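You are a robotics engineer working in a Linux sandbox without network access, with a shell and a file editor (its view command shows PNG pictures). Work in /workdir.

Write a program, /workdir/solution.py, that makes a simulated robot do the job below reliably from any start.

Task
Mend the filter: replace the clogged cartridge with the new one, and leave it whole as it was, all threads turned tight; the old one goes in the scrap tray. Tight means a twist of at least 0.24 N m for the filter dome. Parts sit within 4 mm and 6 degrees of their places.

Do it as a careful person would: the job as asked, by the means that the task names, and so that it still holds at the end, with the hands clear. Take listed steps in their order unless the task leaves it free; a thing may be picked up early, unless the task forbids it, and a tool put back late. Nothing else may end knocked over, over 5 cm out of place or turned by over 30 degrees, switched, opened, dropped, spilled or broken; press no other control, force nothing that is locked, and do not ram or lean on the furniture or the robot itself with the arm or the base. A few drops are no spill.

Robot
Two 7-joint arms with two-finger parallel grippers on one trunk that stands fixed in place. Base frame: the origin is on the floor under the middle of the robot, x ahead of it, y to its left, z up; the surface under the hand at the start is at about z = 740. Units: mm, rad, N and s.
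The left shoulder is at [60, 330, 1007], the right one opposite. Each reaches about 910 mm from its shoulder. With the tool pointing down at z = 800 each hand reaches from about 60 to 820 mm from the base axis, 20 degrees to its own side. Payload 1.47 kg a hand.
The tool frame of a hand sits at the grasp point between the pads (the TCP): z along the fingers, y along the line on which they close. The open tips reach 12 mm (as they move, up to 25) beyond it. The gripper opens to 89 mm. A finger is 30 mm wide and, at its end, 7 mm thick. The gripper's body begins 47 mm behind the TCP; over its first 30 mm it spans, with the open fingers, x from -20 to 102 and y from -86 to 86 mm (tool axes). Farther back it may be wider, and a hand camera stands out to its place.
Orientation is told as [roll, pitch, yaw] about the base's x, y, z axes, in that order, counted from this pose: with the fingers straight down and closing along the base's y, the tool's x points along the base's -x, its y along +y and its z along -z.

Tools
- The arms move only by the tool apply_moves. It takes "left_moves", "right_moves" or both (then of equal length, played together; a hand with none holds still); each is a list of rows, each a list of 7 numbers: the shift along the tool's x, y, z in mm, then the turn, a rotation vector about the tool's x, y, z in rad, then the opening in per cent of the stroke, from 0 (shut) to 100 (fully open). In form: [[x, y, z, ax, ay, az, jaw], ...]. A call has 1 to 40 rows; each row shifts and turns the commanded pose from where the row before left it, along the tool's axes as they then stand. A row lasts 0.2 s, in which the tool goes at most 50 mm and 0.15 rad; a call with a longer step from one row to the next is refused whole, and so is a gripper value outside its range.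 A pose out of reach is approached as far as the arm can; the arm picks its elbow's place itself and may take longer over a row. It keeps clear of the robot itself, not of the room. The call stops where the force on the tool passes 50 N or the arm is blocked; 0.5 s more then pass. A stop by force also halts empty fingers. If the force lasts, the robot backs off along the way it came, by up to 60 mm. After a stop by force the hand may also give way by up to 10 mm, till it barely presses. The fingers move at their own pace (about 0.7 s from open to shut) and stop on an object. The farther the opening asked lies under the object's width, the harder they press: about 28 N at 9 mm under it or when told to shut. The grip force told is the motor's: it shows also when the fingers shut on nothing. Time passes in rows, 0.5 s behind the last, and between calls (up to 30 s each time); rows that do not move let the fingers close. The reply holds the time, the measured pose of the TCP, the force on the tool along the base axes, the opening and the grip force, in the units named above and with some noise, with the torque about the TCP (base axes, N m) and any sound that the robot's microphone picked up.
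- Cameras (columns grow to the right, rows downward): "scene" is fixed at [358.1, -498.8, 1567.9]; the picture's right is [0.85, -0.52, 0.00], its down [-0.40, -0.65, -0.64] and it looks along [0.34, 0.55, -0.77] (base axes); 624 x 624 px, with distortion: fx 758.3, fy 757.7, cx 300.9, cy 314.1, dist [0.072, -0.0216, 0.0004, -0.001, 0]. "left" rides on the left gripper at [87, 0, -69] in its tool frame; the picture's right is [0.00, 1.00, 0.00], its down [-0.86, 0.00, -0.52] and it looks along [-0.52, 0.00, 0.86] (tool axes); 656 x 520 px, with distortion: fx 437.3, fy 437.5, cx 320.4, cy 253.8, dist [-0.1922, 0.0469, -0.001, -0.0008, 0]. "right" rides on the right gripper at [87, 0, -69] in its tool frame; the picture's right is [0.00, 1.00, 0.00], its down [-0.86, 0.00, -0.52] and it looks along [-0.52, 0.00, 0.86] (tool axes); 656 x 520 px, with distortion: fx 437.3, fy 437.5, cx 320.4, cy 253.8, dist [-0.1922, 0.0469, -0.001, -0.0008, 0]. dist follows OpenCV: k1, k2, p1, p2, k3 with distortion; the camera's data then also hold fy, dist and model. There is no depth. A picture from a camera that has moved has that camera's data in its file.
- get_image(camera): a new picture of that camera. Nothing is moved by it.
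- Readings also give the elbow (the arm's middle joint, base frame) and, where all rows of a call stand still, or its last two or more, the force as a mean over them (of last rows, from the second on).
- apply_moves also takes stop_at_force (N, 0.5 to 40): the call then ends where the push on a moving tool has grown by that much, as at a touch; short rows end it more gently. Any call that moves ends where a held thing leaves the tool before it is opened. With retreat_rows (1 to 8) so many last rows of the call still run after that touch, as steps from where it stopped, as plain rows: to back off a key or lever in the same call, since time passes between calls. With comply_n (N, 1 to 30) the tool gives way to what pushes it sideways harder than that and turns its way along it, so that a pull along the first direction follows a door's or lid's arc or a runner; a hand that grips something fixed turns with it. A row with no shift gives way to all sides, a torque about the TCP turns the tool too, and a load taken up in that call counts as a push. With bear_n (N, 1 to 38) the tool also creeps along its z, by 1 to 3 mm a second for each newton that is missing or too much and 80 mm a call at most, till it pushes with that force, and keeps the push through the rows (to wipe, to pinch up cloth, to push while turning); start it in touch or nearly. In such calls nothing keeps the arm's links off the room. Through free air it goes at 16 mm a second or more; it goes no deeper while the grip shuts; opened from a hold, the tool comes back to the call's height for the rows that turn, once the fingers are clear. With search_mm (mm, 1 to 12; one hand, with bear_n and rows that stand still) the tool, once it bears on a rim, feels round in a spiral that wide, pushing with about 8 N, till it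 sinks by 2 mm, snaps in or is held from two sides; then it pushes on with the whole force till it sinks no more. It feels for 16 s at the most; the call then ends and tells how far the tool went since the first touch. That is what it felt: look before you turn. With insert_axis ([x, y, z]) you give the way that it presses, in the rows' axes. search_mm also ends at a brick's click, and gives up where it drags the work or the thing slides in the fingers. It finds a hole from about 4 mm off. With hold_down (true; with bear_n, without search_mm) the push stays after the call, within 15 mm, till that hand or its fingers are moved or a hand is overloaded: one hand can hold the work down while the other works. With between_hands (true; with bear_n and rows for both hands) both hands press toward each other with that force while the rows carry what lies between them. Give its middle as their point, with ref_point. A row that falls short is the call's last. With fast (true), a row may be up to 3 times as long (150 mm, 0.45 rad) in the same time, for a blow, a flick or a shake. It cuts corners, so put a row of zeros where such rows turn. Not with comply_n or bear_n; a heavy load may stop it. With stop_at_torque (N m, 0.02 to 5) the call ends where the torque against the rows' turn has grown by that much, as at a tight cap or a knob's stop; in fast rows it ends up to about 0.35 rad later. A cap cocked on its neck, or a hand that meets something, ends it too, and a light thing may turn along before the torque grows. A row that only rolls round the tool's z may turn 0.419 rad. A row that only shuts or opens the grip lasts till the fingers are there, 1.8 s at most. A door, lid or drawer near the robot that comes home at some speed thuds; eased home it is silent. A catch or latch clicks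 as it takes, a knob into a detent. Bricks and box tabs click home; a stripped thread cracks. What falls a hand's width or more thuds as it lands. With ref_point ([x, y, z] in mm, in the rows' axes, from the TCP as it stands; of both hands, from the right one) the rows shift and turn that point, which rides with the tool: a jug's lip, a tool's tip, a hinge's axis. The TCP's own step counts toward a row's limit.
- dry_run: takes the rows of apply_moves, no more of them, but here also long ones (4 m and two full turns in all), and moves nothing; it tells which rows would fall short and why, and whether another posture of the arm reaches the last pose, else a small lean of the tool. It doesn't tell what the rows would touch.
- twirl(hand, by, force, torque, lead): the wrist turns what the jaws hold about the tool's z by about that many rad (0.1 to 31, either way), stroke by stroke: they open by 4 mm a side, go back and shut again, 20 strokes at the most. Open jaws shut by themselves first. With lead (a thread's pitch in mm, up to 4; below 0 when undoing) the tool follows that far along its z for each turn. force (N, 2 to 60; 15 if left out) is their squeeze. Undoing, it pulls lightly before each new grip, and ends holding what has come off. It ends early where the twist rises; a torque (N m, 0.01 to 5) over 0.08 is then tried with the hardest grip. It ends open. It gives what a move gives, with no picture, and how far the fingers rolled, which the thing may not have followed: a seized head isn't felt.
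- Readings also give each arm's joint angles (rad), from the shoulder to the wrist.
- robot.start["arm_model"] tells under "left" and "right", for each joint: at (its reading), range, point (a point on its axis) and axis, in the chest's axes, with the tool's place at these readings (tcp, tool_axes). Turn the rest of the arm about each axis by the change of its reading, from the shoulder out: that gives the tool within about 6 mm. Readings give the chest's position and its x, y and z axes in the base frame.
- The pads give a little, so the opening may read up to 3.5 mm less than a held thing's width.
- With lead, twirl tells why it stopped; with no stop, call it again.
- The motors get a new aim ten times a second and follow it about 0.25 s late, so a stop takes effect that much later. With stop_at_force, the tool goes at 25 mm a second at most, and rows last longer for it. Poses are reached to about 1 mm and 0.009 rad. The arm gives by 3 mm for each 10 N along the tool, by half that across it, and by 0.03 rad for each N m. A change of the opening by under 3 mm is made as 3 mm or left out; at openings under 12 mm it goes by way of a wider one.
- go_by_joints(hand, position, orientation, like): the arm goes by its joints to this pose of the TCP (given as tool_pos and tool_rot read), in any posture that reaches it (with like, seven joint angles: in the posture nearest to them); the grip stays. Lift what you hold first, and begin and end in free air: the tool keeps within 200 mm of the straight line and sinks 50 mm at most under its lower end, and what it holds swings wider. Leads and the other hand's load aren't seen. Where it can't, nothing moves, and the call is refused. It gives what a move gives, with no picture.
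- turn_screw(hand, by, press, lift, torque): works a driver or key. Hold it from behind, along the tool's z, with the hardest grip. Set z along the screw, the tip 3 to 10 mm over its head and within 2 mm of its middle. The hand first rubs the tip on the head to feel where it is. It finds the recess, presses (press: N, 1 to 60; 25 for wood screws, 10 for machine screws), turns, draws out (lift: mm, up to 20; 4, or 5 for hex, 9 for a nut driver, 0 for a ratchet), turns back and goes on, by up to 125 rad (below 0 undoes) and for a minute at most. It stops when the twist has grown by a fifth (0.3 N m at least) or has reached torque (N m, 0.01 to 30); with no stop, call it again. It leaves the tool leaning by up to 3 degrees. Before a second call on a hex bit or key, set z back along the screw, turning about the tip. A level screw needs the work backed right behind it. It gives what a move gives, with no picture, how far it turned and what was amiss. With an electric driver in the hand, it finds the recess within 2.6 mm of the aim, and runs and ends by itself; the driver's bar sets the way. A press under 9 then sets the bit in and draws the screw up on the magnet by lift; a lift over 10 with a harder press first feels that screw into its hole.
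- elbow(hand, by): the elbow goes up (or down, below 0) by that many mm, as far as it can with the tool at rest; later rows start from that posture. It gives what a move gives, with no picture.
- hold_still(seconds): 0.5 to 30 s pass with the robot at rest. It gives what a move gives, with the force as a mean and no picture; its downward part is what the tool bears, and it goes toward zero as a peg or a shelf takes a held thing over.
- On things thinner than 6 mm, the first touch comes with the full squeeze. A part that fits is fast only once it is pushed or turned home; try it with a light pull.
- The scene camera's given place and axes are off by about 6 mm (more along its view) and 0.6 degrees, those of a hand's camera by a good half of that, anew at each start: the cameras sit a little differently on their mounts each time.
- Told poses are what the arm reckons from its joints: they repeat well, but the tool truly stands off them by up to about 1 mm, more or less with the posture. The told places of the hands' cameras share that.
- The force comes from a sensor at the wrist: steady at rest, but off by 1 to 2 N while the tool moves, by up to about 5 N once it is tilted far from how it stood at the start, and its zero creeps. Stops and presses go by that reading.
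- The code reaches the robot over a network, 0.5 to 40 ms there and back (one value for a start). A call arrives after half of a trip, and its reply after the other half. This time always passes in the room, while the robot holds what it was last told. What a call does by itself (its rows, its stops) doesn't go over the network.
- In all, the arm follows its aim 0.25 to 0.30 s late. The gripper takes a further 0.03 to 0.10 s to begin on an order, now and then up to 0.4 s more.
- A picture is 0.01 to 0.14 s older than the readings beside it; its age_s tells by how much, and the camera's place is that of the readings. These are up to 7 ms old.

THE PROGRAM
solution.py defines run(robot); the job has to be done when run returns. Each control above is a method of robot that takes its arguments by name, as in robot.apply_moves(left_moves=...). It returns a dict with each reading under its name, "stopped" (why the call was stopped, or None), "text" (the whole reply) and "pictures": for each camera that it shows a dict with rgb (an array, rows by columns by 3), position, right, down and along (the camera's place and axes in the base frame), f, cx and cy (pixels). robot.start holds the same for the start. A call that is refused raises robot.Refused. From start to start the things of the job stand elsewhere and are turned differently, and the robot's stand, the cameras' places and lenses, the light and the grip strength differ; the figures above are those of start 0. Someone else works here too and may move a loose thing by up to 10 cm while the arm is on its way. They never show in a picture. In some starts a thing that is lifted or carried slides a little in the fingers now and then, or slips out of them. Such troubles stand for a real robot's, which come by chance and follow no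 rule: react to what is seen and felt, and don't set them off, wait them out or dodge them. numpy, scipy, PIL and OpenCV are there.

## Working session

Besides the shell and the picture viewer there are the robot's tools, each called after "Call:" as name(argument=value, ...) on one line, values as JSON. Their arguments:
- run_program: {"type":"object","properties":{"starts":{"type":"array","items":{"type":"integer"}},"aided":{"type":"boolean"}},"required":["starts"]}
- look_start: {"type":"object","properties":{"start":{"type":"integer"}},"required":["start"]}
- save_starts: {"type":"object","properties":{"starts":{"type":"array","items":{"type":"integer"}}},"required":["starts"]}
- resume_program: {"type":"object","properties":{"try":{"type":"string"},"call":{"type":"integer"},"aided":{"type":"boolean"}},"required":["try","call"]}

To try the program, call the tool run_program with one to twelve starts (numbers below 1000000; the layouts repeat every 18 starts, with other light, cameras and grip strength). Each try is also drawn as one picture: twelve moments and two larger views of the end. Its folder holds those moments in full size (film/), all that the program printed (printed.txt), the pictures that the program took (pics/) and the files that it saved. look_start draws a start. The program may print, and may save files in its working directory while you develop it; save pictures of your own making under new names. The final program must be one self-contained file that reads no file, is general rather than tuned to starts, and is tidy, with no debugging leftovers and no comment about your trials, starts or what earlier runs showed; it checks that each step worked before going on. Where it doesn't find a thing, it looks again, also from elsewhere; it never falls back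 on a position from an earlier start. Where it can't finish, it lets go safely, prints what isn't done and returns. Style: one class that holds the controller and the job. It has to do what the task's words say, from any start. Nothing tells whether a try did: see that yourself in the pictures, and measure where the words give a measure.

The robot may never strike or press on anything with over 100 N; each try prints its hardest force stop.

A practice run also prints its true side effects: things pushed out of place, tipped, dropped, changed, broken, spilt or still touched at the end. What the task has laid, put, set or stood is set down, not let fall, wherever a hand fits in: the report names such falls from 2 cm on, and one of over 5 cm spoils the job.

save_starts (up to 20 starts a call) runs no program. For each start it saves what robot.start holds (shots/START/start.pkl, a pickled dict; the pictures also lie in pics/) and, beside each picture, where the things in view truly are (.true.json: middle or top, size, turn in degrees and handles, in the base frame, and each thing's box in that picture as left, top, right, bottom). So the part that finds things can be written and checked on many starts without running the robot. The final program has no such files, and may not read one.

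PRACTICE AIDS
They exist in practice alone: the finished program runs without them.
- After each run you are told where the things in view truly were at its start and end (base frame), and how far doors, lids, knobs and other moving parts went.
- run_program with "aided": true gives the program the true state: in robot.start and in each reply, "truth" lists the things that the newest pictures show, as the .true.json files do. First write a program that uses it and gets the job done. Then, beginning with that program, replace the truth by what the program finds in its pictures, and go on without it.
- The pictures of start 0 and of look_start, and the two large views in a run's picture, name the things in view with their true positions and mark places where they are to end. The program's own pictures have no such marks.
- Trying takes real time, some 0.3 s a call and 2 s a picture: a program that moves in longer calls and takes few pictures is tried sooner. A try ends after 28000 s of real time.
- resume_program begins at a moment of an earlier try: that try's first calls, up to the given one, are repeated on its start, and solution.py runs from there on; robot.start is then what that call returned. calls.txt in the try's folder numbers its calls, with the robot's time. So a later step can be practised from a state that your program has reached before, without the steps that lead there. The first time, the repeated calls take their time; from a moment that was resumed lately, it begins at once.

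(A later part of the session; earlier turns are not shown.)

```bash
cd /workdir && cat dev/vis.py
```

```text
from functools import lru_cache

import cv2
import numpy as np
from scipy.spatial.transform import Rotation

TABLE = 740.0
UP = np.array([0.0, 0.0, 1.0])
BLUE, BROWN, RED, PALE, LATTICE, PLEATS, WOOD, ANY = range(8)


def cartridge(paper):
    return [(0, 8, 7.2, 20.6, BLUE), (8, 92, 7, 20.4, paper), (92, 100.2, 7.3, 20.8, BLUE)]


# Every thing is a stack of pieces: (bottom, top, bore, radius, look), in mm from its foot.
# A piece with three more numbers is a rounded rectangle: (middle x, half x, half y) of its core.
SHAPES = {
    "dome": [(0, 18, 32.2, 35.8, BLUE), (18, 122, 0, 35.4, ANY), (122, 126.6, 0, 35.7, BLUE),
             (126.6, 152.6, 0, 18.4, BLUE)],
    "cage": [(0, 6, 22, 25.3, PALE), (6, 92.1, 0, 25.1, LATTICE), (92.1, 101.3, 7.6, 25.4, PALE),
             *[(z, z + 2.4, 22, 25.4, PALE) for z in (26.9, 48.9, 70.9)]],
    "stopper": [(0, 16, 0, 6.3, BLUE), (16, 27.7, 0, 13.5, BLUE)],
    "old cartridge": cartridge(BROWN),
    "new cartridge": cartridge(PLEATS),
    "base": [(0, 22.7, 0, 28, PALE, 27.3, 54, 26.6), (24, 37.4, 27.1, 31.8, PALE), (24, 46.5, 0, 5.4, PALE)],
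    "tray": [(0, 39, 0, 14, RED, 0, 61, 51)],
}
SPOUT = (0, 141, 0, 8, ANY, 117, 33, 0)
TWINS = {"old cartridge": "new cartridge", "new cartridge": "old cartridge"}
FLAT = ("base", "tray")
# A height on each thing's axis, and the look that a picture must show there.
MARKS = {"dome": (130, BLUE), "cage": (50, LATTICE), "stopper": (20, BLUE), "old cartridge": (96, BLUE),
         "new cartridge": (96, BLUE), "base": (24, PALE), "tray": (40, RED)}


def unit(vectors):
    return vectors / (np.linalg.norm(vectors, axis=-1, keepdims=True) + 1e-9)


def ramp(values, zero, one):
    return np.clip((values - zero) / (one - zero), 0, 1)


def turn(vector):
    return Rotation.from_rotvec(vector).as_matrix()


def frame(origin, rotation=np.eye(3)):
    pose = np.eye(4)
    pose[:3, :3], pose[:3, 3] = rotation, origin
    return pose


def carry(pose, points):
    return points @ pose[:3, :3].T + pose[:3, 3]


def tilt_of(pose):
    return np.arccos(np.clip(pose[2, 2], -1, 1))


def height_of(name):
    return max(piece[1] for piece in SHAPES[name])


def middle_of(name, pose):
    return carry(pose, UP * height_of(name) / 2)


def lowest(name, pose):
    """The height of the lowest point of a round thing."""
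    tilt = tilt_of(pose)
    return pose[2, 3] + min(z * np.cos(tilt) - piece[3] * np.sin(tilt) for piece in SHAPES[name] for z in piece[:2])


def project(view, points):
    """Pixels of points of the base frame."""
    local = (points - view["camera"][:3, 3]) @ view["camera"][:3, :3]
    depth = np.maximum(local[..., 2], 1.0)
    x, y = local[..., 0] / depth, local[..., 1] / depth
    k1, k2, p1, p2, k3 = view["dist"]
    r2 = np.minimum(x * x + y * y, 2.0)
    gain = 1 + r2 * (k1 + r2 * (k2 + r2 * k3))
    bent = np.stack([x * gain + 2 * p1 * x * y + p2 * (r2 + 2 * x * x),
                     y * gain + 2 * p2 * x * y + p1 * (r2 + 2 * y * y)], -1)
    return bent * view["focal"] + view["centre"]


def sample(image, pixels):
    """Interpolated values at pixels; zero outside the picture."""
    flat = pixels.reshape(-1, 2).astype(np.float32)
    padded = np.resize(flat, (len(flat) // 512 + 1, 512, 2))
    values = cv2.remap(image, padded, None, cv2.INTER_LINEAR)
    return values.reshape(-1, *image.shape[2:])[:len(flat)].reshape(*pixels.shape[:-1], *image.shape[2:])


def chroma(rgb):
    """Red over blue and red over green, as logarithms: nearly free of the brightness."""
    logs = np.log(cv2.GaussianBlur(rgb.astype(np.float32), (0, 0), 1.2) + 6)
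    return logs[..., :1] - logs[..., [2, 1]]


def make_view(picture, mount, wood, tool=None, gap=0.0):
    """A picture with its corrected camera and a map for every look; wood is the table's chroma."""
    rgb = picture["rgb"].astype(np.float32)
    told = frame(picture["position"], np.transpose([picture[k] for k in ("right", "down", "along")]))
    view = {"told": told, "camera": told @ mount, "dist": picture["dist"],
            "focal": np.array([picture["f"], picture["fy"]]), "centre": np.array([picture["cx"], picture["cy"]])}
    warmth, redness = np.moveaxis(chroma(rgb) - wood, -1, 0)
    light = cv2.GaussianBlur(rgb.mean(2), (0, 0), 1.0)
    blue, red = ramp(warmth, -0.35, -0.55), ramp(redness, 0.55, 0.75)
    brown = ramp(redness, 0.1, 0.2) * (1 - red)
    shade = np.log(np.percentile(light, 70) / (light + 1)).clip(0, 0.8)
    pale = ramp(warmth - 0.2 * shade, -0.08, -0.16) * (1 - blue)
    lattice = ramp(np.sqrt(np.abs(cv2.cornerMinEigenVal(np.log(light + 20), 21))), 0.02, 0.05) * (1 - blue)
    pleats = (1 - blue) * (1 - brown) * (1 - red)
    table = pleats * (1 - pale) * ramp(light, 35, 55)
    view["looks"] = np.float32([blue, brown, red, pale, lattice, pleats, table])
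    view["colour"] = np.dstack([cv2.GaussianBlur(rgb, (0, 0), 0.7), warmth]).astype(np.float32)
    view["clear"] = np.pad(np.ones((rgb.shape[0] - 8, rgb.shape[1] - 8), np.float32), 4)
    for side in (-1, 1) if tool is not None else ():
        corners = [(x, side * (gap / 2 + y), z) for x in (-17, 17)
                   for y, z in ((-1, tip_of(gap) + 1), (10, tip_of(gap) + 1), (-1, -50), (45, -50))]
        pixels = project(view, carry(tool, np.array(corners)))
        cv2.fillConvexPoly(view["clear"], cv2.convexHull(pixels.round().astype(np.int32)), 0)
    return view


def tip_of(gap):
    """How far the fingertips reach beyond the TCP at this opening."""
    return 25 - 13 * (gap / 89) ** 2.3


def girth(piece, count):
    """Points round a piece at height zero and the outward directions there."""
    angles = (np.arange(count) + 0.5) * 2 * np.pi / count
    out = np.c_[np.cos(angles), np.sin(angles), np.zeros(count)]
    if len(piece) == 5:
        return piece[3] * out, out
    middle, half = np.array([piece[5], 0, 0]), np.array([*piece[6:], 0])
    rays = out * (half + piece[3]) * 1.2
    core = np.clip(rays, -half, half)
    out = unit(rays - core)
    return middle + core + piece[3] * out, out


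@lru_cache(None)
def edge_table(name):
    """Points that may show as edges; per row: place, outward, end (-1, 1, 0 on a wall), bare, tint, bore.

    The tint is 1 on blue pieces, -1 on red ones and 0 on others."""
    rows = []
    for piece in SHAPES[name]:
        bottom, top, bore, radius, look = piece[:5]
        points, out = girth(piece, 48 if len(piece) == 5 else 96)
        step, tint = 1 if radius > 10 else 3, (look == BLUE) - (look == RED)
        for z, end in ((bottom, -1), (top, 1)):
            covers = [other[4] for other in SHAPES[name]
                      if len(piece) == 5 and other[0] < z + end < other[1] and other[3] > radius - 3]
            bare = not covers
            if look in (BLUE, PALE, RED) and look not in covers:
                rows += [(*p + z * UP, *o, end, bare, tint, 0) for p, o in zip(points[::step], out[::step])]
            if bore and bare:
                rows += [(*bore * o + z * UP, *-o, end, 1, 0, 1) for o in out[::1 if bore > 10 else 2]]
        if len(piece) == 5 and look != ANY:
            rows += [(*p + z * UP, *o, 0, 0, tint, 0)
                     for z in np.arange(bottom + 2, top - 1, 3.0) for p, o in zip(points, out)]
    return np.array(rows, float)


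def hidden(points, eye, name, pose):
    """Which points the thing hides from the eye."""
    inverse = np.linalg.inv(pose)
    start = carry(inverse, points)
    ray = carry(inverse, eye) - start + 1e-6
    result = np.zeros(len(points), bool)
    for bottom, top, bore, radius, *_ in (piece for piece in SHAPES[name] if len(piece) == 5):
        ends = np.sort((np.array([[bottom + 0.3], [top - 0.3]]) - start[:, 2]) / ray[:, 2], 0).clip(0, 1)
        nearest = np.clip(-(start * ray)[:, :2].sum(1) / (ray[:, :2] ** 2).sum(1), *ends)
        spans = np.linalg.norm(start[:, :2] + np.vstack([ends, nearest])[..., None] * ray[:, :2], axis=-1)
        result |= (ends[1] > ends[0]) & (spans[2] < radius - 0.6) & (spans.max(0) > bore + 0.6)
    return result


def edges_in_view(view, name, pose, others):
    """For each edge point in view: its place on the thing, its pixel, the outward normal and its tint."""
    table = edge_table(name)
    points, out, (end, bare, tint, bore) = table[:, :3], table[:, 3:6], table[:, 6:].T
    eye = view["camera"][:3, 3]
    sight = carry(np.linalg.inv(pose), eye) - points
    facing = (unit(sight[:, :2]) * out[:, :2]).sum(1)
    wall, face = facing > 0, end * unit(sight)[:, 2] > np.where(bare > 0, 0, 0.5)
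    rim = np.where(bare > 0, wall != face, wall & ~face)
    keep = np.where(end == 0, np.abs(facing) < 0.066, np.where(bore > 0, face, rim))
    if name in FLAT:
        keep = (keep | face & (tint == 0)) & (end > 0)
    points, out, end, tint, wall = (column[keep] for column in (points, out, end, tint, wall))
    along = np.where(end[:, None] == 0, UP, np.cross(UP, out))
    inward = np.where((wall & (end != 0))[:, None], -end[:, None] * UP, -out)
    world = carry(pose, points)
    pixels = project(view, world)
    normal = unit(project(view, carry(pose, points + along)) - pixels)[:, ::-1] * [1, -1]
    normal *= -np.sign((normal * (project(view, carry(pose, points + inward)) - pixels)).sum(1))[:, None]
    seen = sample(view["clear"], pixels) > 0.9
    for other, place in [(name, pose), *others]:
        seen &= ~hidden(world, eye, other, place)
    return points[seen], pixels[seen], normal[seen], tint[seen]


def slide(views, name, pose, others, span):
    """The shifts of the pose, within span (x, y, z), that lay its edges on the most contrast; the best three."""
    shifts = np.stack(np.meshgrid(*[np.arange(-half, half + 0.1, 1.5) for half in span]), -1).reshape(-1, 3)
    votes = np.zeros(len(shifts))
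    for view in views:
        points, _, normal, tint = edges_in_view(view, name, pose, others)
        if len(points) > 12:
            pixels = project(view, carry(pose, points) + shifts[:, None])
            inside, outside = (sample(view["colour"], pixels + step * normal) for step in (-3, 3))
            contrast = np.linalg.norm((inside - outside)[..., :3], axis=-1) / (inside[..., :3].mean(-1) + 40)
            votes += (ramp(contrast, 0.05, 0.25) * np.where(tint, ramp(tint * inside[..., 3], -0.1, -0.3), 1)).sum(1)
    chosen = []
    for _ in range(3 if votes.any() else 0):
        chosen.append(shifts[np.argmax(votes)])
        votes[np.linalg.norm(shifts - chosen[-1], axis=1) < 3] = 0
    return [frame(shift) @ pose for shift in chosen]


def match_edges(view, name, pose, others, reach):
    """For each edge point in view: its place on the thing, the normal, the edge found and its strength."""
    points, pixels, normal, tint = edges_in_view(view, name, pose, others)
    if len(points) < 12:
        return np.zeros((0, 3)), np.zeros((0, 2)), np.zeros((0, 2)), np.zeros(0)
    tangent = normal[:, ::-1] * [1, -1]
    steps = np.arange(-reach - 3, reach + 4)
    line = pixels[:, None] + steps[:, None] * normal[:, None]
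    profile = sum(sample(view["colour"], line + shift * tangent[:, None]) for shift in (-1.5, 0, 1.5)) / 3
    slope = np.linalg.norm(profile[:, 3:-1, :3] - profile[:, 1:-3, :3], axis=2)
    strength = (slope / (profile[:, 2:-2, :3].mean(2) + 40))[:, 1:-1]
    tint = tint[:, None]
    inside, outside = tint * profile[:, 1:-5, 3], tint * profile[:, 5:-1, 3]
    border = np.maximum(ramp(outside - inside, 0.0, 0.15), 0.7 * ramp(outside, -0.45, -0.6))
    border = np.where(tint > 0, border, ramp(outside, -0.5, -0.3))
    strength *= np.where(tint, border * ramp(inside, -0.1, -0.3), 1)
    strength *= (slope[:, 1:-1] >= slope[:, :-2]) & (slope[:, 1:-1] >= slope[:, 2:])
    best = np.argmax(np.sqrt(strength) * (1 - 0.5 * (steps[3:-3] / reach) ** 2), 1)
    index = np.arange(len(points))
    before, peak, after = (slope[index, best + k] for k in range(3))
    offset = steps[3:-3][best] + np.clip((after - before) / (2 * (2 * peak - before - after) + 1e-6), -0.5, 0.5)
    return points, normal, pixels + offset[:, None] * normal, ramp(strength[index, best], 0.03, 0.12)


def fit(views, name, pose, spread, others=(), mount=None, reaches=(12, 9, 6, 4, 3, 3)):
    """Pull the thing's edges onto those of the pictures; gives the pose and the share of edges that agree.

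    spread is how far the pose may go: across (mm), up (mm), tilt (rad), turn (rad).
    With mount, the camera's place on the hand is fitted too, and that array is updated."""
    middle = middle_of(name, pose)
    scale = np.r_[np.repeat(spread, [2, 1, 2, 1]), [] if mount is None else [4, 4, 6, 0.007, 0.007, 0.007]]

    def placed(state):
        value = state * scale
        if mount is not None:
            mount[:] = frame(value[6:9], turn(value[9:]))
            for view in views:
                view["camera"] = view["told"] @ mount
        return frame(middle + value[:3], turn(value[3:6])) @ frame(-middle) @ pose

    def misses(state):
        place = placed(state)
        return np.concatenate([((project(view, carry(place, points)) - found) * normal).sum(1)
                               for view, (points, normal, found, _) in zip(views, matches)])

    state = np.zeros(len(scale))
    for reach in reaches:
        matches = [match_edges(view, name, placed(state), others, reach) for view in views]
        strength = np.concatenate([match[3] for match in matches])
        if not len(strength):
            return pose, 0.0
        slopes = np.transpose([(misses(state + 1e-3 * step) - misses(state)) / 1e-3 for step in np.eye(len(state))])
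        for softness in (reach / 2, reach / 4):
            miss = misses(state)
            weighted = slopes.T * strength / (1 + (miss / softness) ** 2) / 2.0 ** 2
            state -= np.linalg.solve(weighted @ slopes + np.eye(len(state)), weighted @ miss + state)
    return placed(state), np.mean(strength * np.exp(-misses(state) ** 2))


@lru_cache(None)
def patch_table(name):
    """Points with a look to expect; per row: place, facing, look, wanted. Round things turn x to the eye."""
    pieces = SHAPES[name]
    if name in FLAT:
        return np.array([(*p + pieces[0][1] * UP + step * o, *UP, pieces[0][4], step < 0)
                         for p, o in zip(*girth(pieces[0], 20)) for step in (-9, 9)], float)
    rows = []
    for bottom, top, bore, radius, look in pieces[:3 if name == "cage" else None]:
        if look == ANY:
            continue
        narrow = radius < 0.7 * max(piece[3] for piece in pieces)
        shy = UP * narrow * (1 if bottom else -1)
        for z in np.linspace(bottom, top, 2 * min(3, int((top - bottom) // 14) + 1) * (look != PALE) + 1)[1::2]:
            outs = [np.array([np.cos(a), np.sin(a), 0]) for a in (-0.7, 0, 0.7)]
            rows += [(*radius * o + z * UP, *o + shy, look, 1) for o in outs]
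            if look not in (PLEATS, LATTICE) and not narrow:
                rows += [(0, side * (radius + 6), z, 0, 0, 0, look, 0) for side in (-1, 1)]
        for z, end in ((bottom, -1), (top, 1)):
            if z in (0, height_of(name)):
                rows += [(0, 0, z + end * 8, 0.5, 0, 0, look, 0)] * (look == BLUE and narrow)
                rows += [(*0.8 * radius * o + z * UP, *end * UP, look, 1)
                         for o in girth((0,) * 5, 6)[1] if bore < radius / 2]
                rows += [(-radius - 6, 0, z, *end * UP, look, 0), (radius + 6, 0, z, *-end * UP, look, 0)] * (not narrow)
    return np.array(rows, float)


def likeness(view, name, origins, rotations):
    """How well the colours of the picture agree with the thing in each of many poses (0 to 1)."""
    table = patch_table(name)
    sight = unit(view["camera"][:3, 3] - origins - rotations[:, :, 2] * height_of(name) / 2)
    if name not in FLAT:
        side = unit(np.cross(rotations[:, :, 2], sight))
        rotations = np.stack([np.cross(side, rotations[:, :, 2]), side, rotations[:, :, 2]], -1)
    pixels = project(view, origins[:, None] + table[:, :3] @ rotations.transpose(0, 2, 1))
    facing = np.einsum("nij,ni->nj", rotations, sight) @ table[:, 3:6].T
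    weight = np.where(table[:, 3:6].any(1), facing.clip(0, 1), 0.5)
    agree = np.zeros(weight.shape)
    for look in set(table[:, 6]):
        agree[:, table[:, 6] == look] = sample(view["looks"][int(look)], pixels[:, table[:, 6] == look])
    agree = 0.4 + sample(view["clear"], pixels) * (np.where(table[:, 7] > 0, agree, 1 - agree) - 0.4)
    shares = [(weight * agree)[:, rows].sum(1) / (weight[:, rows].sum(1) + 1e-6)
              for rows in (table[:, 7] == 0, table[:, 7] > 0)]
    return shares[1] * (0.4 + 0.6 * shares[0])


def guesses(views, name, tilt, support, places, others, count):
    """The likeliest poses with this tilt on a support of this height, over the given places; with their likeness."""
    mark, look = MARKS[name]
    rise = -lowest(name, frame([0, 0, 0], turn([0, tilt, 0])))
    seeds = np.c_[places, np.full(len(places), support + rise + mark * np.cos(tilt))]
    level = tilt in (0, np.pi)
    marked = np.zeros(len(seeds))
    for view in views:
        shown = view["clear"] if level and name != "tray" else cv2.blur(view["looks"][look], (9, 9))
        visible = sample(shown, project(view, seeds)) > 0.5
        for other, place in others if name not in FLAT else ():
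            visible[visible] = ~hidden(seeds[visible], view["camera"][:3, 3], other, place)
        marked += visible
    seeds = seeds[marked >= len(views) / 2]
    headings = 1 if level and name not in FLAT else 16 if name == "stopper" else 36
    found = []
    for heading in np.arange(headings if len(seeds) else 0) * 2 * np.pi / headings:
        rotation = turn(heading * UP) @ turn([0, tilt, 0])
        origins = seeds - mark * rotation[:, 2]
        scores = np.mean([likeness(view, name, origins, np.tile(rotation, (len(seeds), 1, 1))) for view in views], 0)
        found += [(scores[k], frame(origins[k], rotation)) for k in np.argsort(-scores)[:60] if scores[k] > 0.4]
    chosen, ends = [], []
    for score, pose in sorted(found, key=lambda item: -item[0]):
        these = carry(pose, np.array([[0, 0, 0], [60, 0, 0] if name in FLAT else [0, 0, height_of(name)]]))
        if len(chosen) < count and all(np.abs(these - those).max() > 11 for those in ends):
            chosen.append((score, pose))
            ends.append(these)
    return chosen


def agreement(views, name, pose):
    """The thing's likeness in this pose; zero if it would lie in the table."""
    like = np.mean([likeness(view, name, pose[None, :3, 3], pose[None, :3, :3]) for view in views])
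    return like * ramp(lowest(name, pose), TABLE - 16, TABLE - 4)


def best_fit(views, name, poses, others):
    """Fit each of the poses; gives the best with its score (0 to 1). What looks more like its twin scores nothing."""
    best = (None, 0.0)
    for guess in poses:
        pose, share = fit(views, name, guess, (8, 0.5, 0.002, 0.15) if name in FLAT else (8, 6, 0.2, 0.2), others)
        own, twin = (agreement(views, kind, pose) for kind in (name, TWINS.get(name, name)))
        best = max(best, (pose, share * own * (own >= twin)), key=lambda item: item[1])
    return best


def track(views, name, pose, others):
    """The pose near the expected one that fits best, or None. Height and tilt change only on clear evidence."""
    across = [pose, *slide(views, name, pose, others, (10.5, 10.5, 0))]
    tries = [(guess, (4, 0.2, 0.001, 0.08 if name in FLAT or tilt_of(pose) > 0.5 else 0.001), 0.1) for guess in across]
    if name not in FLAT:
        around = [pose, *slide(views, name, pose, others, (6, 6, 9))]
        tries += [(guess, (4, 4, tilt, tilt), bonus) for guess in around for tilt, bonus in ((0.001, 0.04), (0.1, 0))]
    fits = [(*fit(views, name, guess, spread, others, reaches=(7, 5, 4, 3, 3)), bonus)
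            for guess, spread, bonus in tries]
    pose, share, _ = max(fits, key=lambda item: item[1] + item[2] - 0.08 * (item[0][2, 3] > pose[2, 3] + 4))
    colours = agreement(views, name, pose)
    needed = max(0.42, 0.95 - colours) if name in FLAT else 0.42 if colours > 0.2 else 0.5 if name == "cage" else 0.6
    return pose if share > needed else None
```

```bash
cd /workdir && cat dev/devtail.py dev/build.py dev/x3.py dev/rep.sh dev/brief.sh; ls
```

```text
# ======== dev only ========
import pickle, time, traceback, os
DEV = __DEV__
NM = {'dome': 'filter dome', 'cage': 'cartridge cage', 'stopper': 'sealing stopper', 'old cartridge': 'clogged cartridge', 'new cartridge': 'new cartridge', 'tray': 'scrap tray', 'base': 'water filter'}
class Spy:
    def __init__(s, robot):
        s.r = robot; s.start = robot.start; s.Refused = robot.Refused; s.n = 0; s.truth = {}; s.seen = set(); s.t = 0
    def __getattr__(s, k):
        def f(**kw):
            if s.n > DEV.get('cap', 700): raise SystemError('dev cap')
            rep = getattr(s.r, k)(**kw); s.n += 1; s.t = rep.get('t', s.t)
            if k == 'get_image':
                s.seen = set()
                for t in rep.get('truth') or []: s.truth[t['name']] = t; s.seen.add(t['name'])
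            x = [l for l in rep['text'].split('\n') if not l.startswith(('left_', 'right_', 'chest', 't:', 'left joints', 'right joints', 'every row', 'stops so', 'hardest press')) and 'changed by as much' not in l and k != 'get_image']
            if x: print('      [%d %s]' % (s.n, k), ' | '.join(x)[:260])
            return rep
        return f
_track, _best_fit = track, best_fit
LAST = {}
def track(views, name, pose, others):
    global fit
    f0 = fit; shares = []
    def f(*a, **k):
        r = f0(*a, **k); shares.append(r[1]); return r
    fit = f
    try: r = _track(views, name, pose, others)
    finally: fit = f0
    LAST['share'] = 'sh %.2f/%.2f ag %.2f' % (max(shares[:4]), max(shares), agreement(views, name, pose if r is None else r))
    return r
def best_fit(views, name, poses, others):
    t = time.time(); p, q = _best_fit(views, name, poses, others)
    print('    best_fit', name, len(views), 'views', len(poses), 'poses', 'q %.2f' % q, None if p is None else (middle_of(name, p).round().tolist(), round(np.degrees(tilt_of(p)))), '%.1fs' % (time.time() - t))
    return p, q
def r1(x): return np.round(x, 1).tolist()
class Dev(FilterMender):
    def __init__(s, robot):
        super().__init__(robot); s.log = []; s.step = ''; s.states = {}
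        rng = np.random.default_rng(sum(int(p['rgb'].sum()) for k, p in robot.start.get('pictures', {}).items() if k == 'scene') + DEV.get('seed', 0))
        steps = DEV.get('steps', ['clear_away dome', 'clear_away cage', 'scrap old cartridge', 'mount new cartridge', 'mount cage', 'mount dome'])
        s.drops = {str(k): rng.uniform(*DEV.get('frac', (0.15, 0.85))) for k in rng.permutation(steps)[:DEV.get('drops', 0)]}
        s.fakes = {str(k): rng.uniform(25, 100) * unit(rng.normal(size=3) * [1, 1, 0]) for k in rng.permutation(['mount new cartridge', 'mount cage', 'mount dome', 'scrap old cartridge', 'clear_away cage', 'tighten'])[:DEV.get('fakes', 0)]}
        print('DEV DROPS', s.drops, s.fakes)
    def say(s, *a): print('%4d %5.0f' % (s.robot.n, s.robot.t), *a)
    def err(s, name):
        t = s.robot.truth.get(NM[name])
        if NM[name] not in s.robot.seen or name not in s.where: return ''
        p = s.where[name]
        m = carry(p, np.array([46.2, 8.5, 70])) if name == 'base' else middle_of(name, p)
        return 'ERR %s tilt %d/%d' % (r1(m - t['centre']), round(np.degrees(tilt_of(p))), t['tilt'])
    def look(s, camera=None):
        v = super().look(camera); c = camera or s.hand; p = dict(s.readings['pictures'][c]); p['rgb'] = cv2.imencode('.png', p['rgb'])[1]
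        s.log.append(dict(tag=s.step, n=s.robot.n, cam=c, pic=p, tool=None if c == 'scene' else s.tool(), gap=float(s.reading('finger_gap')), mount=s.mounts.get(c), wood=s.woods[c], where=dict(s.where), held=s.held, truth={k: s.robot.truth[k] for k in s.robot.seen}))
        return v
    def sees(s, name):
        b = s.where[name]; ok = super().sees(name); s.log[-1].setdefault('sees', []).append((name, b, ok, s.where[name]))
        s.say('  pic%d sees' % (len(s.log) - 1), name, ok, LAST['share'], 'at', r1(s.where[name][:3, 3]), 'tilt %.1f' % np.degrees(tilt_of(s.where[name])), 'moved', r1((s.where[name] - b)[:3, 3]), s.err(name)); return ok
    def locate(s, name, *a):
        s.say(' locate', name); r = super().locate(name, *a)
        s.say(' located', name, r is not None, 'pic%d' % (len(s.log) - 1), r1(s.where[name][:3, 3]) if name in s.where else None, s.err(name)); return r
    def calibrate(s, *a):
        r = super().calibrate(*a); m = s.mounts.get(s.hand); s.say(' calibrate', s.hand, None if m is None else (r1(m[:3, 3]), Rotation.from_matrix(m[:3, :3]).as_rotvec().round(4).tolist())); return r
    def feel_to(s, goal, *a, **k):
        r = super().feel_to(goal, *a, **k)
        s.say('  feel', r1(s.aim[:3]), 'short %.1f' % r, 'F', s.reading('wrist_force').tolist(), 'foot %s' % r1(carry(s.tool(), s.grip[:3, 3])) if s.held else ''); return r
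    def travel(s, goal, **k):
        try: super().travel(goal, **k)
        finally:
            if DEV.get('verbose'): s.say('  travel', s.hand, np.round(s.aim, 2).tolist(), 'goal z %.0f' % goal[2], 'elbow', s.reading('elbow').round().tolist(), 'q7 %.1f' % s.reading('joint angles')[6])
    def command(s, control, **k):
        want = s.aim.copy(); key = s.hand + '_moves'
        if s.held and control == 'apply_moves' and s.step in s.drops and len(k) == 1:
            rows = k[key]; d = np.cumsum([np.linalg.norm(r[:3]) for r in rows])
            if d[-1] > 100:
                i = int(np.argmax(d > d[-1] * s.drops.pop(s.step))); s.say('DEV DROP', s.held, 'row', i, 'of', len(rows))
                jaw = min(100., (s.width + 14) / .888)
                s.robot.apply_moves(**{key: rows[:i] + [r[:6] + [jaw] for r in (rows + [[0.] * 7] * 3)[i:i + 3]]}); k[key] = [[0.] * 7] * 2
        try: return super().command(control, **k)
        finally:
            m = s.measured_aim(s.hand); d = m - want
            if s.step in DEV.get('trace', ()) or np.abs(d[:3]).max() > 9 and 'stop_at_force' not in k or np.abs(d[3:]).max() > .05:
                s.say('    cmd', control, 'at', np.round(m, 2).tolist(), 'miss', np.round(d, 3).tolist(), 'F', s.reading('wrist_force').tolist(), 'T', s.reading('ft_torque').tolist(), 'gap', s.reading('finger_gap'), 'elbow', s.reading('elbow').round().tolist())
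    def set_gap(s, gap):
        super().set_gap(gap)
        if gap == 0: s.say('  shut', s.reading('finger_gap'), np.round(s.aim, 2).tolist(), 'F', s.reading('wrist_force').tolist())
    def twist(s):
        t = super().twist(); s.say('  twist', t, np.round(s.aim, 2).tolist(), 'F', s.reading('wrist_force').tolist()); return t
    def snapshot(s):
        s.states[s.robot.n] = pickle.dumps({k: v for k, v in s.__dict__.items() if k not in ('robot', 'log', 'view', 'readings', 'states', 'drops', 'fakes', 'first_views')})
    def next_step(s):
        s.snapshot(); st = super().next_step()
        s.step = 'end' if st is None else ' '.join([st[0].__name__, *st[1:]]); s.say('STEP', s.step)
        if s.step == DEV.get('until'): return None
        if s.step in s.fakes:
            n = {'scrap old cartridge': 'tray', 'clear_away cage': 'base', 'tighten': 'base'}.get(s.step) or st[1]; d = s.fakes.pop(s.step)
            s.say('DEV DROP fake move of', n, r1(d)); low = s.low.copy(); s.update(n, frame(d) @ s.where[n]); s.low = low
        return st
    def recover(s):
        s.step = 'recover'; s.say('RECOVER'); super().recover()
def run(robot):
    j = Dev(Spy(robot)); t = time.time()
    if DEV.get('resume'):
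        name, n = DEV['resume']; j.__dict__.update(pickle.loads(pickle.load(open('/workdir/runs/%s/states.pkl' % name, 'rb'))[n])); j.robot.n = n
    try: exec(open('/workdir/dev/' + DEV['exp']).read(), dict(globals(), j=j)) if DEV.get('exp') else j.work()
    except Exception: print('CRASH', traceback.format_exc())
    finally:
        pickle.dump(j.log, open('log.pkl', 'wb')); pickle.dump(j.states, open('states.pkl', 'wb'))
        print('real %.0f s cpu %.0f' % (time.time() - t, time.process_time())); print(' ' * 3000)
import sys
d='/workdir/dev/'
s=open(d+'vis.py').read()+'\n\n'+open(d+'job.py').read()
if len(sys.argv)>1: s+=open(d+'devtail.py').read().replace('__DEV__',sys.argv[1])
compile(s,'solution.py','exec'); open('/workdir/solution.py','w').write(s)
j.step='x'
rng=np.random.default_rng(1)
def tr():
    j.look(); t=j.robot.truth; j.say('TRUTH',[(k[:8],t[k]['centre'],t[k]['tilt']) for k in ('water filter','cartridge cage','new cartridge','sealing stopper') if k in t])
def rep(t): j.say('R',t,r1(j.foot()),'F',j.reading('wrist_force').tolist())
j.fetch('stopper')
j.bring([carry(j.where['cage'],98.2*UP)],[0]); j.check_grip(); j.confirm('base'); tr()
rim=carry(j.where['cage'],98.2*UP)
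for k in range(8):
    off=np.zeros(2) if k==0 else rng.uniform(-1.5,1.5,2)
    above=rim+np.r_[off,7]
    j.say('=====',k,r1(off))
    j.feel_to(j.leaned(j.placing(above,j.aim[5])),force=5,step=6); j.trim(j.grip[:3,3],above)
    j.feel_to(shifted(j.aim,(SEATS['stopper']-4-above[2])*UP)); rep('touch')
    for r in (1.5,2.5,3.5):
        if j.foot()[2]<rim[2]-6: break
        c=j.aim.copy()
        ring=[shifted(c,[r*min(1,a/3)*np.cos(a),r*min(1,a/3)*np.sin(a),-0.8]) for a in np.arange(1,19)*np.pi/6]
        j.move(*ring,shifted(c,-0.8*UP)); rep('rub %.1f'%r)
        j.feel_to(shifted(j.aim,(SEATS['stopper']-4-j.foot()[2])*UP),force=5); rep('push')
        if j.foot()[2]>rim[2]-6: j.move(shifted(j.aim,0.3*UP))
    tr()
    j.feel_to(shifted(j.aim,(rim[2]+1.5-j.foot()[2])*UP),force=6)
    d=unit(rng.normal(size=2))*3.5
    j.move(shifted(j.aim,np.r_[d,0]),step=1); j.move(shifted(j.aim,np.r_[-0.4*d,0]),step=1); j.move(shifted(j.aim,10*UP))
#!/bin/bash
# brief report of a run number
for d in /workdir/runs/$1_start*; do echo "== $(basename $d)"; grep -E "Trouble|Could not|mended|Not done|CRASH|Error|False|real|DROP|heard|cmd.*miss.*XX|\[[0-9]+ (apply|dry|twirl)" $d/printed.txt | grep -v -E "push on the tool|torque grew|come off its" | cut -c1-${2:-190}; grep STEP $d/printed.txt | awk '{s=$1":"$4; for(i=5;i<=NF;i++) s=s" "$i; printf "%s, ", s} END {print ""}' | sed 's/cartridge/c/g; s/clear_away/clr/g'; grep "  twist" $d/printed.txt | awk '{printf "%s ", $4} END {print ""}'; done
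#!/bin/bash
# brief.sh RUN [max lines]: drops, troubles, searches
grep -E "STEP|DROP |Trouble|Could|located|mended|Not done|CRASH" /workdir/runs/$1/printed.txt | grep -v -E "STEP check" | sed -E 's/^ *([0-9]+) +[0-9]+ +/\1 /; s/cartridge/c/g; s/Trouble: /!/; s/STEP //; s/ \(the readings.*//' | cut -c1-130 | tail -n +${3:-5} | head -${2:-40}
dev
pics
runs
shots
solution.py
start0
v
```

```bash
cd /workdir && grep -n -E "STEP mount stopper|feel|Trouble|sees stopper|shut" runs/029_start62/printed.txt | sed -n '/mount stopper/,$p' | cut -c1-170 | head -60
```

```text
368: 419   931 STEP mount stopper
370: 422   935   pic156 sees stopper True sh 0.59/0.86 ag 0.93 at [713.5, 207.9, 746.6] tilt 61.4 moved [-1.5, -0.8, 2.2] ERR [-1.0, -0.3, 1.2] tilt 61/63
371: 423   938   feel [691.9, 194.7, 771.5] short 3.3 F [-0.2, -0.2, 3.5] 
372: 424   938   pic157 sees stopper True sh 0.72/0.96 ag 0.95 at [713.1, 207.1, 744.9] tilt 58.8 moved [-0.4, -0.8, -1.6] ERR [-1.1, -0.8, 0.1] tilt 59/63
373: 428   943   shut 27.6 [693.5, 196.3, 770.5, 0.05, -0.08, 0.53] F [-0.4, 1.9, 10.5]
374: 429   944   feel [689.9, 194.6, 773.9] short 9.5 F [0.6, -0.1, -0.8] foot [709.0, 205.7, 748.1]
375:Trouble: the stopper is stuck
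390: 441   966   pic161 sees stopper True sh 0.78/0.82 ag 0.92 at [713.8, 208.1, 744.9] tilt 58.8 moved [0.6, 0.9, 0.0] ERR [0.1, -0.2, 0.1] tilt 59/63
391: 441   966 STEP mount stopper
393: 444   968   pic162 sees stopper True sh 0.85/0.85 ag 0.93 at [714.0, 207.6, 744.9] tilt 58.8 moved [0.2, -0.5, -0.0] ERR [0.2, -0.4, 0.1] tilt 59/63
394: 445   971   feel [693.8, 198.6, 774.7] short 6.9 F [0.7, 0.1, 0.3] 
395:Trouble: the fingers met something on the way to the stopper
409: 456   990   pic166 sees stopper True sh 0.83/0.84 ag 0.92 at [713.9, 207.5, 744.9] tilt 58.8 moved [-0.1, -0.0, -0.0] ERR [0.2, -0.4, 0.1] tilt 59/63
410: 456   990 STEP mount stopper
412: 459   992   pic167 sees stopper True sh 0.84/0.84 ag 0.93 at [713.8, 207.4, 744.9] tilt 58.8 moved [-0.1, -0.1, 0.0] ERR [0.0, -0.5, 0.1] tilt 59/63
413: 460   995   feel [694.4, 198.0, 775.1] short 7.4 F [0.1, 0.1, 1.3] 
414:Trouble: the fingers met something on the way to the stopper
428: 471  1014   pic171 sees stopper True sh 0.83/0.83 ag 0.92 at [714.2, 207.5, 744.9] tilt 58.8 moved [0.4, 0.1, 0.0] ERR [0.4, -0.4, 0.1] tilt 59/63
429: 471  1014 STEP mount stopper
431: 474  1016   pic172 sees stopper True sh 0.77/0.82 ag 0.94 at [713.8, 207.4, 744.9] tilt 58.8 moved [-0.4, -0.0, 0.0] ERR [-0.0, -0.5, 0.1] tilt 59/63
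432: 475  1019   feel [692.9, 197.6, 773.5] short 7.3 F [0.2, -0.2, 0.6] 
433:Trouble: the fingers met something on the way to the stopper
447: 486  1037   pic176 sees stopper True sh 0.81/0.81 ag 0.92 at [713.9, 207.4, 744.9] tilt 58.8 moved [0.1, -0.0, 0.0] ERR [0.1, -0.4, 0.1] tilt 59/63
448: 486  1037 STEP mount stopper
450: 489  1040   pic177 sees stopper True sh 0.80/0.84 ag 0.94 at [713.7, 207.5, 745.0] tilt 58.8 moved [-0.2, 0.1, 0.0] ERR [-0.0, -0.4, 0.1] tilt 59/63
451: 490  1042   feel [692.4, 197.0, 773.7] short 7.3 F [0.5, -0.4, 0.8] 
452:Trouble: the fingers met something on the way to the stopper
466: 501  1061   pic181 sees stopper True sh 0.83/0.84 ag 0.92 at [713.8, 207.7, 745.0] tilt 58.8 moved [0.1, 0.2, 0.0] ERR [-0.0, -0.1, 0.1] tilt 59/63
467: 501  1061 STEP mount stopper
469: 504  1063   pic182 sees stopper True sh 0.75/0.85 ag 0.93 at [712.4, 206.8, 746.4] tilt 58.8 moved [-1.3, -0.9, 1.4] ERR [-1.4, -1.1, 1.5] tilt 59/63
470: 505  1066   feel [690.1, 196.7, 774.0] short 5.8 F [0.5, 0.1, 1.3] 
471: 506  1066   pic183 sees stopper True sh 0.55/0.89 ag 0.95 at [712.3, 206.0, 744.4] tilt 57.0 moved [-0.2, -0.8, -2.0] ERR [-1.4, -1.5, -0.1] tilt 57/63
472: 510  1071   shut 27.9 [692.7, 190.3, 774.2, 0.05, -0.08, 0.43] F [-1.6, -3.7, 18.8]
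473: 511  1072   feel [689.8, 194.8, 775.0] short 12.4 F [2.2, -1.2, 4.9] foot [711.7, 204.6, 744.9]
474:Trouble: the stopper is stuck
488: 522  1091   pic187 sees stopper False sh 0.25/0.26 ag 0.59 at [712.3, 206.0, 744.4] tilt 57.0 moved [0.0, 0.0, 0.0] ERR [3.6, 9.5, -2.1] tilt 57/94
499: 532  1111 STEP mount stopper
501: 535  1116   pic193 sees stopper True sh 0.69/0.77 ag 1.00 at [711.2, 197.1, 755.6] tilt 93.4 moved [-0.2, -0.4, 1.1] ERR [0.5, -0.4, 0.7] tilt 93/94
502: 536  1118   feel [679.4, 181.4, 772.5] short 3.0 F [0.6, -1.0, 2.1] 
503: 537  1118   pic194 sees stopper True sh 0.68/0.73 ag 0.89 at [710.8, 196.8, 755.6] tilt 93.4 moved [-0.4, -0.3, 0.0] ERR [0.1, -0.7, 0.8] tilt 93/94
504: 541  1123   shut 27.6 [679.4, 183.3, 769.9, 0.13, -0.31, 0.41] F [0.6, -0.2, -0.3]
505: 542  1124   feel [679.1, 183.6, 781.7] short 0.5 F [0.5, 0.1, -0.3] foot [710.3, 197.4, 767.4]
507: 544  1126   pic195 sees stopper True sh 0.75/0.94 ag 0.48 at [711.3, 197.2, 785.4] tilt 93.4 moved [0.7, 0.3, 0.6] ERR [0.7, -0.4, 0.6] tilt 93/94
509: 547  1133   pic196 sees stopper True sh 0.83/0.89 ag 0.67 at [590.3, -2.6, 897.8] tilt 0.1 moved [0.2, 0.5, 0.0] ERR [-0.7, 0.4, -0.4] tilt 0/1
511:Trouble: the base is not where it was
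514: 551  1142   pic197 sees stopper True sh 0.62/0.63 ag 0.65 at [540.1, 166.1, 770.7] tilt 0.4 moved [0.7, 1.0, 0.0] ERR [1.2, 0.1, -0.4] tilt 0/1
515: 553  1146   feel [552.2, 175.8, 778.8] short 12.9 F [1.0, 0.1, 2.2] foot [541.6, 165.5, 744.7]
516: 557  1151   pic198 sees stopper True sh 0.41/0.83 ag 0.92 at [542.0, 166.7, 740.9] tilt 3.9 moved [0.4, 1.3, -3.1] ERR [0.6, 0.4, 0.8] tilt 4/0
529: 565  1165   pic202 sees stopper True sh 0.85/0.92 ag 0.92 at [540.1, 165.5, 740.9] tilt 3.9 moved [-1.9, -1.2, -0.0] ERR [-1.3, -0.8, 0.7] tilt 4/0
530: 565  1165 STEP mount stopper
532: 568  1171   pic203 sees stopper True sh 0.75/0.86 ag 0.93 at [541.7, 166.7, 739.9] tilt 2.1 moved [1.6, 1.3, -1.0] ERR [0.2, -0.3, -0.3] tilt 2/0
533: 569  1174   feel [542.3, 166.8, 782.1] short 1.0 F [0.5, -0.1, -0.2] 
534: 570  1174   pic204 sees stopper True sh 0.69/0.75 ag 1.00 at [541.6, 166.8, 739.8] tilt 2.1 moved [-0.1, 0.1, -0.0] ERR [0.1, -0.2, -0.3] tilt 2/0
535: 574  1179   shut 27.6 [542.2, 167.1, 781.1, 0.0, 0.0, 2.57] F [0.5, 0.1, -0.4]
536: 575  1180   feel [542.9, 166.8, 793.1] short 0.8 F [0.7, 0.1, -0.6] foot [542.5, 166.9, 751.8]
538: 577  1182   pic205 sees stopper True sh 0.69/0.80 ag 0.68 at [540.8, 169.0, 768.9] tilt 3.6 moved [-1.2, 1.9, -1.3] ERR [-0.5, 0.5, -1.3] tilt 4/0
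540: 580  1186   pic206 sees stopper True sh 0.73/0.76 ag 0.68 at [590.9, -3.4, 896.8] tilt 0.1 moved [-0.3, 0.3, -0.0] ERR [-0.0, 0.5, -1.4] tilt 0/3
542: 581  1188   feel [589.9, -3.1, 913.3] short 0.8 F [0.8, -0.2, -0.2] foot [590.3, -2.9, 870.7]
543: 582  1190   feel [589.7, -2.9, 903.9] short 13.6 F [0.6, 0.2, -1.0] foot [590.0, -2.8, 861.3]
544: 583  1191   feel [589.9, -2.9, 893.5] short 2.9 F [0.4, 0.3, 2.5] foot [590.4, -2.8, 850.9]
```

```bash
cd /workdir && dev/brief.sh 029_start62 60 5; echo; dev/brief.sh 029_start65 60 5
```

```text
25 clear_away dome
48 clear_away cage
66 scrap old c
88 mount new c
100 DEV DROP new c row 9 of 16
!the new c slipped out of the fingers
119 located new c True pic35 [617.1, 87.2, 740.0] ERR [0.1, 0.2, 0.1] tilt 0/0
127 mount new c
147 mount cage
157 DEV DROP cage row 10 of 19
!the cage slipped out of the fingers
284 located cage False pic102 None 
299 located stopper True pic109 [715.0, 208.7, 744.4] ERR [0.5, 0.5, -1.0] tilt 61/63
377 located cage True pic145 [267.5, 163.9, 765.5] ERR [0.6, 0.1, -1.0] tilt 91/90
377 mount cage
396 mount cage
419 mount stopper
!the stopper is stuck
441 mount stopper
!the fingers met something on the way to the stopper
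456 mount stopper
!the fingers met something on the way to the stopper
471 mount stopper
!the fingers met something on the way to the stopper
486 mount stopper
!the fingers met something on the way to the stopper
501 mount stopper
!the stopper is stuck
532 located stopper True pic192 [711.4, 197.5, 754.5] ERR [0.7, -0.1, -0.3] tilt 93/94
532 mount stopper
!the base is not where it was
565 mount stopper
587 mount dome
609 tighten
641 end
The filter is mended.

25 clear_away dome
36 DEV DROP dome row 2 of 14
!the dome slipped out of the fingers
52 clear_away dome
83 clear_away cage
!the base is not where it was
98 located base True pic29 [561.8, 1.8, 739.4] ERR [-1.4, 0.8, -0.7] tilt 0/0
110 clear_away cage
129 scrap old c
151 mount new c
176 mount cage
188 DEV DROP cage row 8 of 16
!the cage slipped out of the fingers
320 located cage False pic112 None 
456 located stopper False pic177 None 
488 located cage True pic192 [402.3, -134.2, 766.9] ERR [-1.4, 1.1, 0.5] tilt 90/90
488 mount cage
507 mount cage
542 located cage True pic208 [405.8, -127.0, 840.2] ERR [-1.3, 1.1, -0.4] tilt 180/180
542 mount cage
560 mount cage
581 mount cage
725 located stopper False pic279 None 
CRASH Traceback (most recent call last):
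```

```bash
cd /workdir && awk '/DEV DROP cage/{f=1} f{print} /located cage/{if(f) exit}' runs/029_start65/printed.txt | grep -v travel | cut -c1-150 | head -70
```

```text
 188   405 DEV DROP cage row 8 of 16
      [189 apply_moves] heard: thud
      [190 apply_moves] heard: thud, thud
      [191 hold_still] heard: thud
 191   415     cmd apply_moves at [525.0, -21.5, 974.6, -0.0, -0.01, -0.09] miss [-37.298, -23.432, 0.373, -0.002, -0.004, -0.01] F [0.4, 0.1, 0.2] T 
Trouble: the cage slipped out of the fingers
 191   415 RECOVER
 194   420 STEP check cage
 196   423   pic53 sees cage False sh 0.30/0.38 ag 0.44 at [561.9, 2.0, 766.0] tilt 0.0 moved [0.0, 0.0, 0.0] ERR [121.9, 102.0, 50.6] tilt 0/90
 196   423  locate cage
    best_fit cage 1 views 36 poses q 0.55 ([439.0, -99.0, 765.0], 91) 0.9s
    best_fit cage 4 views 36 poses q 0.21 ([427.0, -110.0, 789.0], 178) 3.4s
    best_fit cage 1 views 36 poses q 0.28 ([708.0, -10.0, 818.0], 40) 0.8s
    best_fit cage 4 views 19 poses q 0.07 ([767.0, 18.0, 792.0], 33) 1.7s
    best_fit cage 1 views 36 poses q 0.41 ([567.0, -286.0, 777.0], 102) 0.8s
    best_fit cage 4 views 1 poses q 0.05 ([562.0, -273.0, 790.0], 175) 0.1s
    best_fit cage 1 views 36 poses q 0.26 ([391.0, -85.0, 780.0], 114) 0.9s
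    best_fit cage 4 views 36 poses q 0.22 ([435.0, -95.0, 763.0], 89) 3.3s
    best_fit cage 1 views 36 poses q 0.38 ([549.0, 4.0, 817.0], 16) 0.9s
    best_fit cage 4 views 33 poses q 0.09 ([454.0, -71.0, 793.0], 177) 2.9s
    best_fit cage 1 views 36 poses q 0.29 ([748.0, 24.0, 794.0], 26) 0.9s
    best_fit cage 4 views 21 poses q 0.09 ([773.0, -32.0, 791.0], 4) 1.9s
    best_fit cage 1 views 36 poses q 0.31 ([763.0, 393.0, 781.0], 109) 0.9s
    best_fit cage 4 views 28 poses q 0.07 ([848.0, 429.0, 765.0], 85) 2.8s
    best_fit cage 1 views 36 poses q 0.26 ([716.0, 393.0, 780.0], 115) 0.9s
    best_fit cage 4 views 5 poses q 0.05 ([782.0, 408.0, 798.0], 32) 0.5s
    best_fit cage 1 views 36 poses q 0.30 ([729.0, 444.0, 768.0], 98) 0.9s
    best_fit cage 4 views 11 poses q 0.07 ([713.0, 404.0, 791.0], 3) 1.0s
    best_fit cage 1 views 36 poses q 0.22 ([539.0, 48.0, 817.0], 40) 1.0s
    best_fit cage 4 views 8 poses q 0.06 ([557.0, 4.0, 785.0], 87) 0.7s
    best_fit cage 1 views 36 poses q 0.30 ([589.0, -239.0, 780.0], 112) 0.9s
    best_fit cage 4 views 0 poses q 0.00 None 0.0s
    best_fit cage 1 views 36 poses q 0.25 ([641.0, -269.0, 776.0], 95) 1.0s
    best_fit cage 4 views 4 poses q 0.06 ([571.0, -276.0, 790.0], 177) 0.4s
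    best_fit cage 1 views 36 poses q 0.20 ([722.0, -180.0, 799.0], 34) 0.9s
    best_fit cage 4 views 4 poses q 0.06 ([760.0, -136.0, 793.0], 3) 0.4s
    best_fit cage 1 views 36 poses q 0.15 ([764.0, -129.0, 797.0], 38) 0.9s
 320   728  located cage False pic112 None 
```

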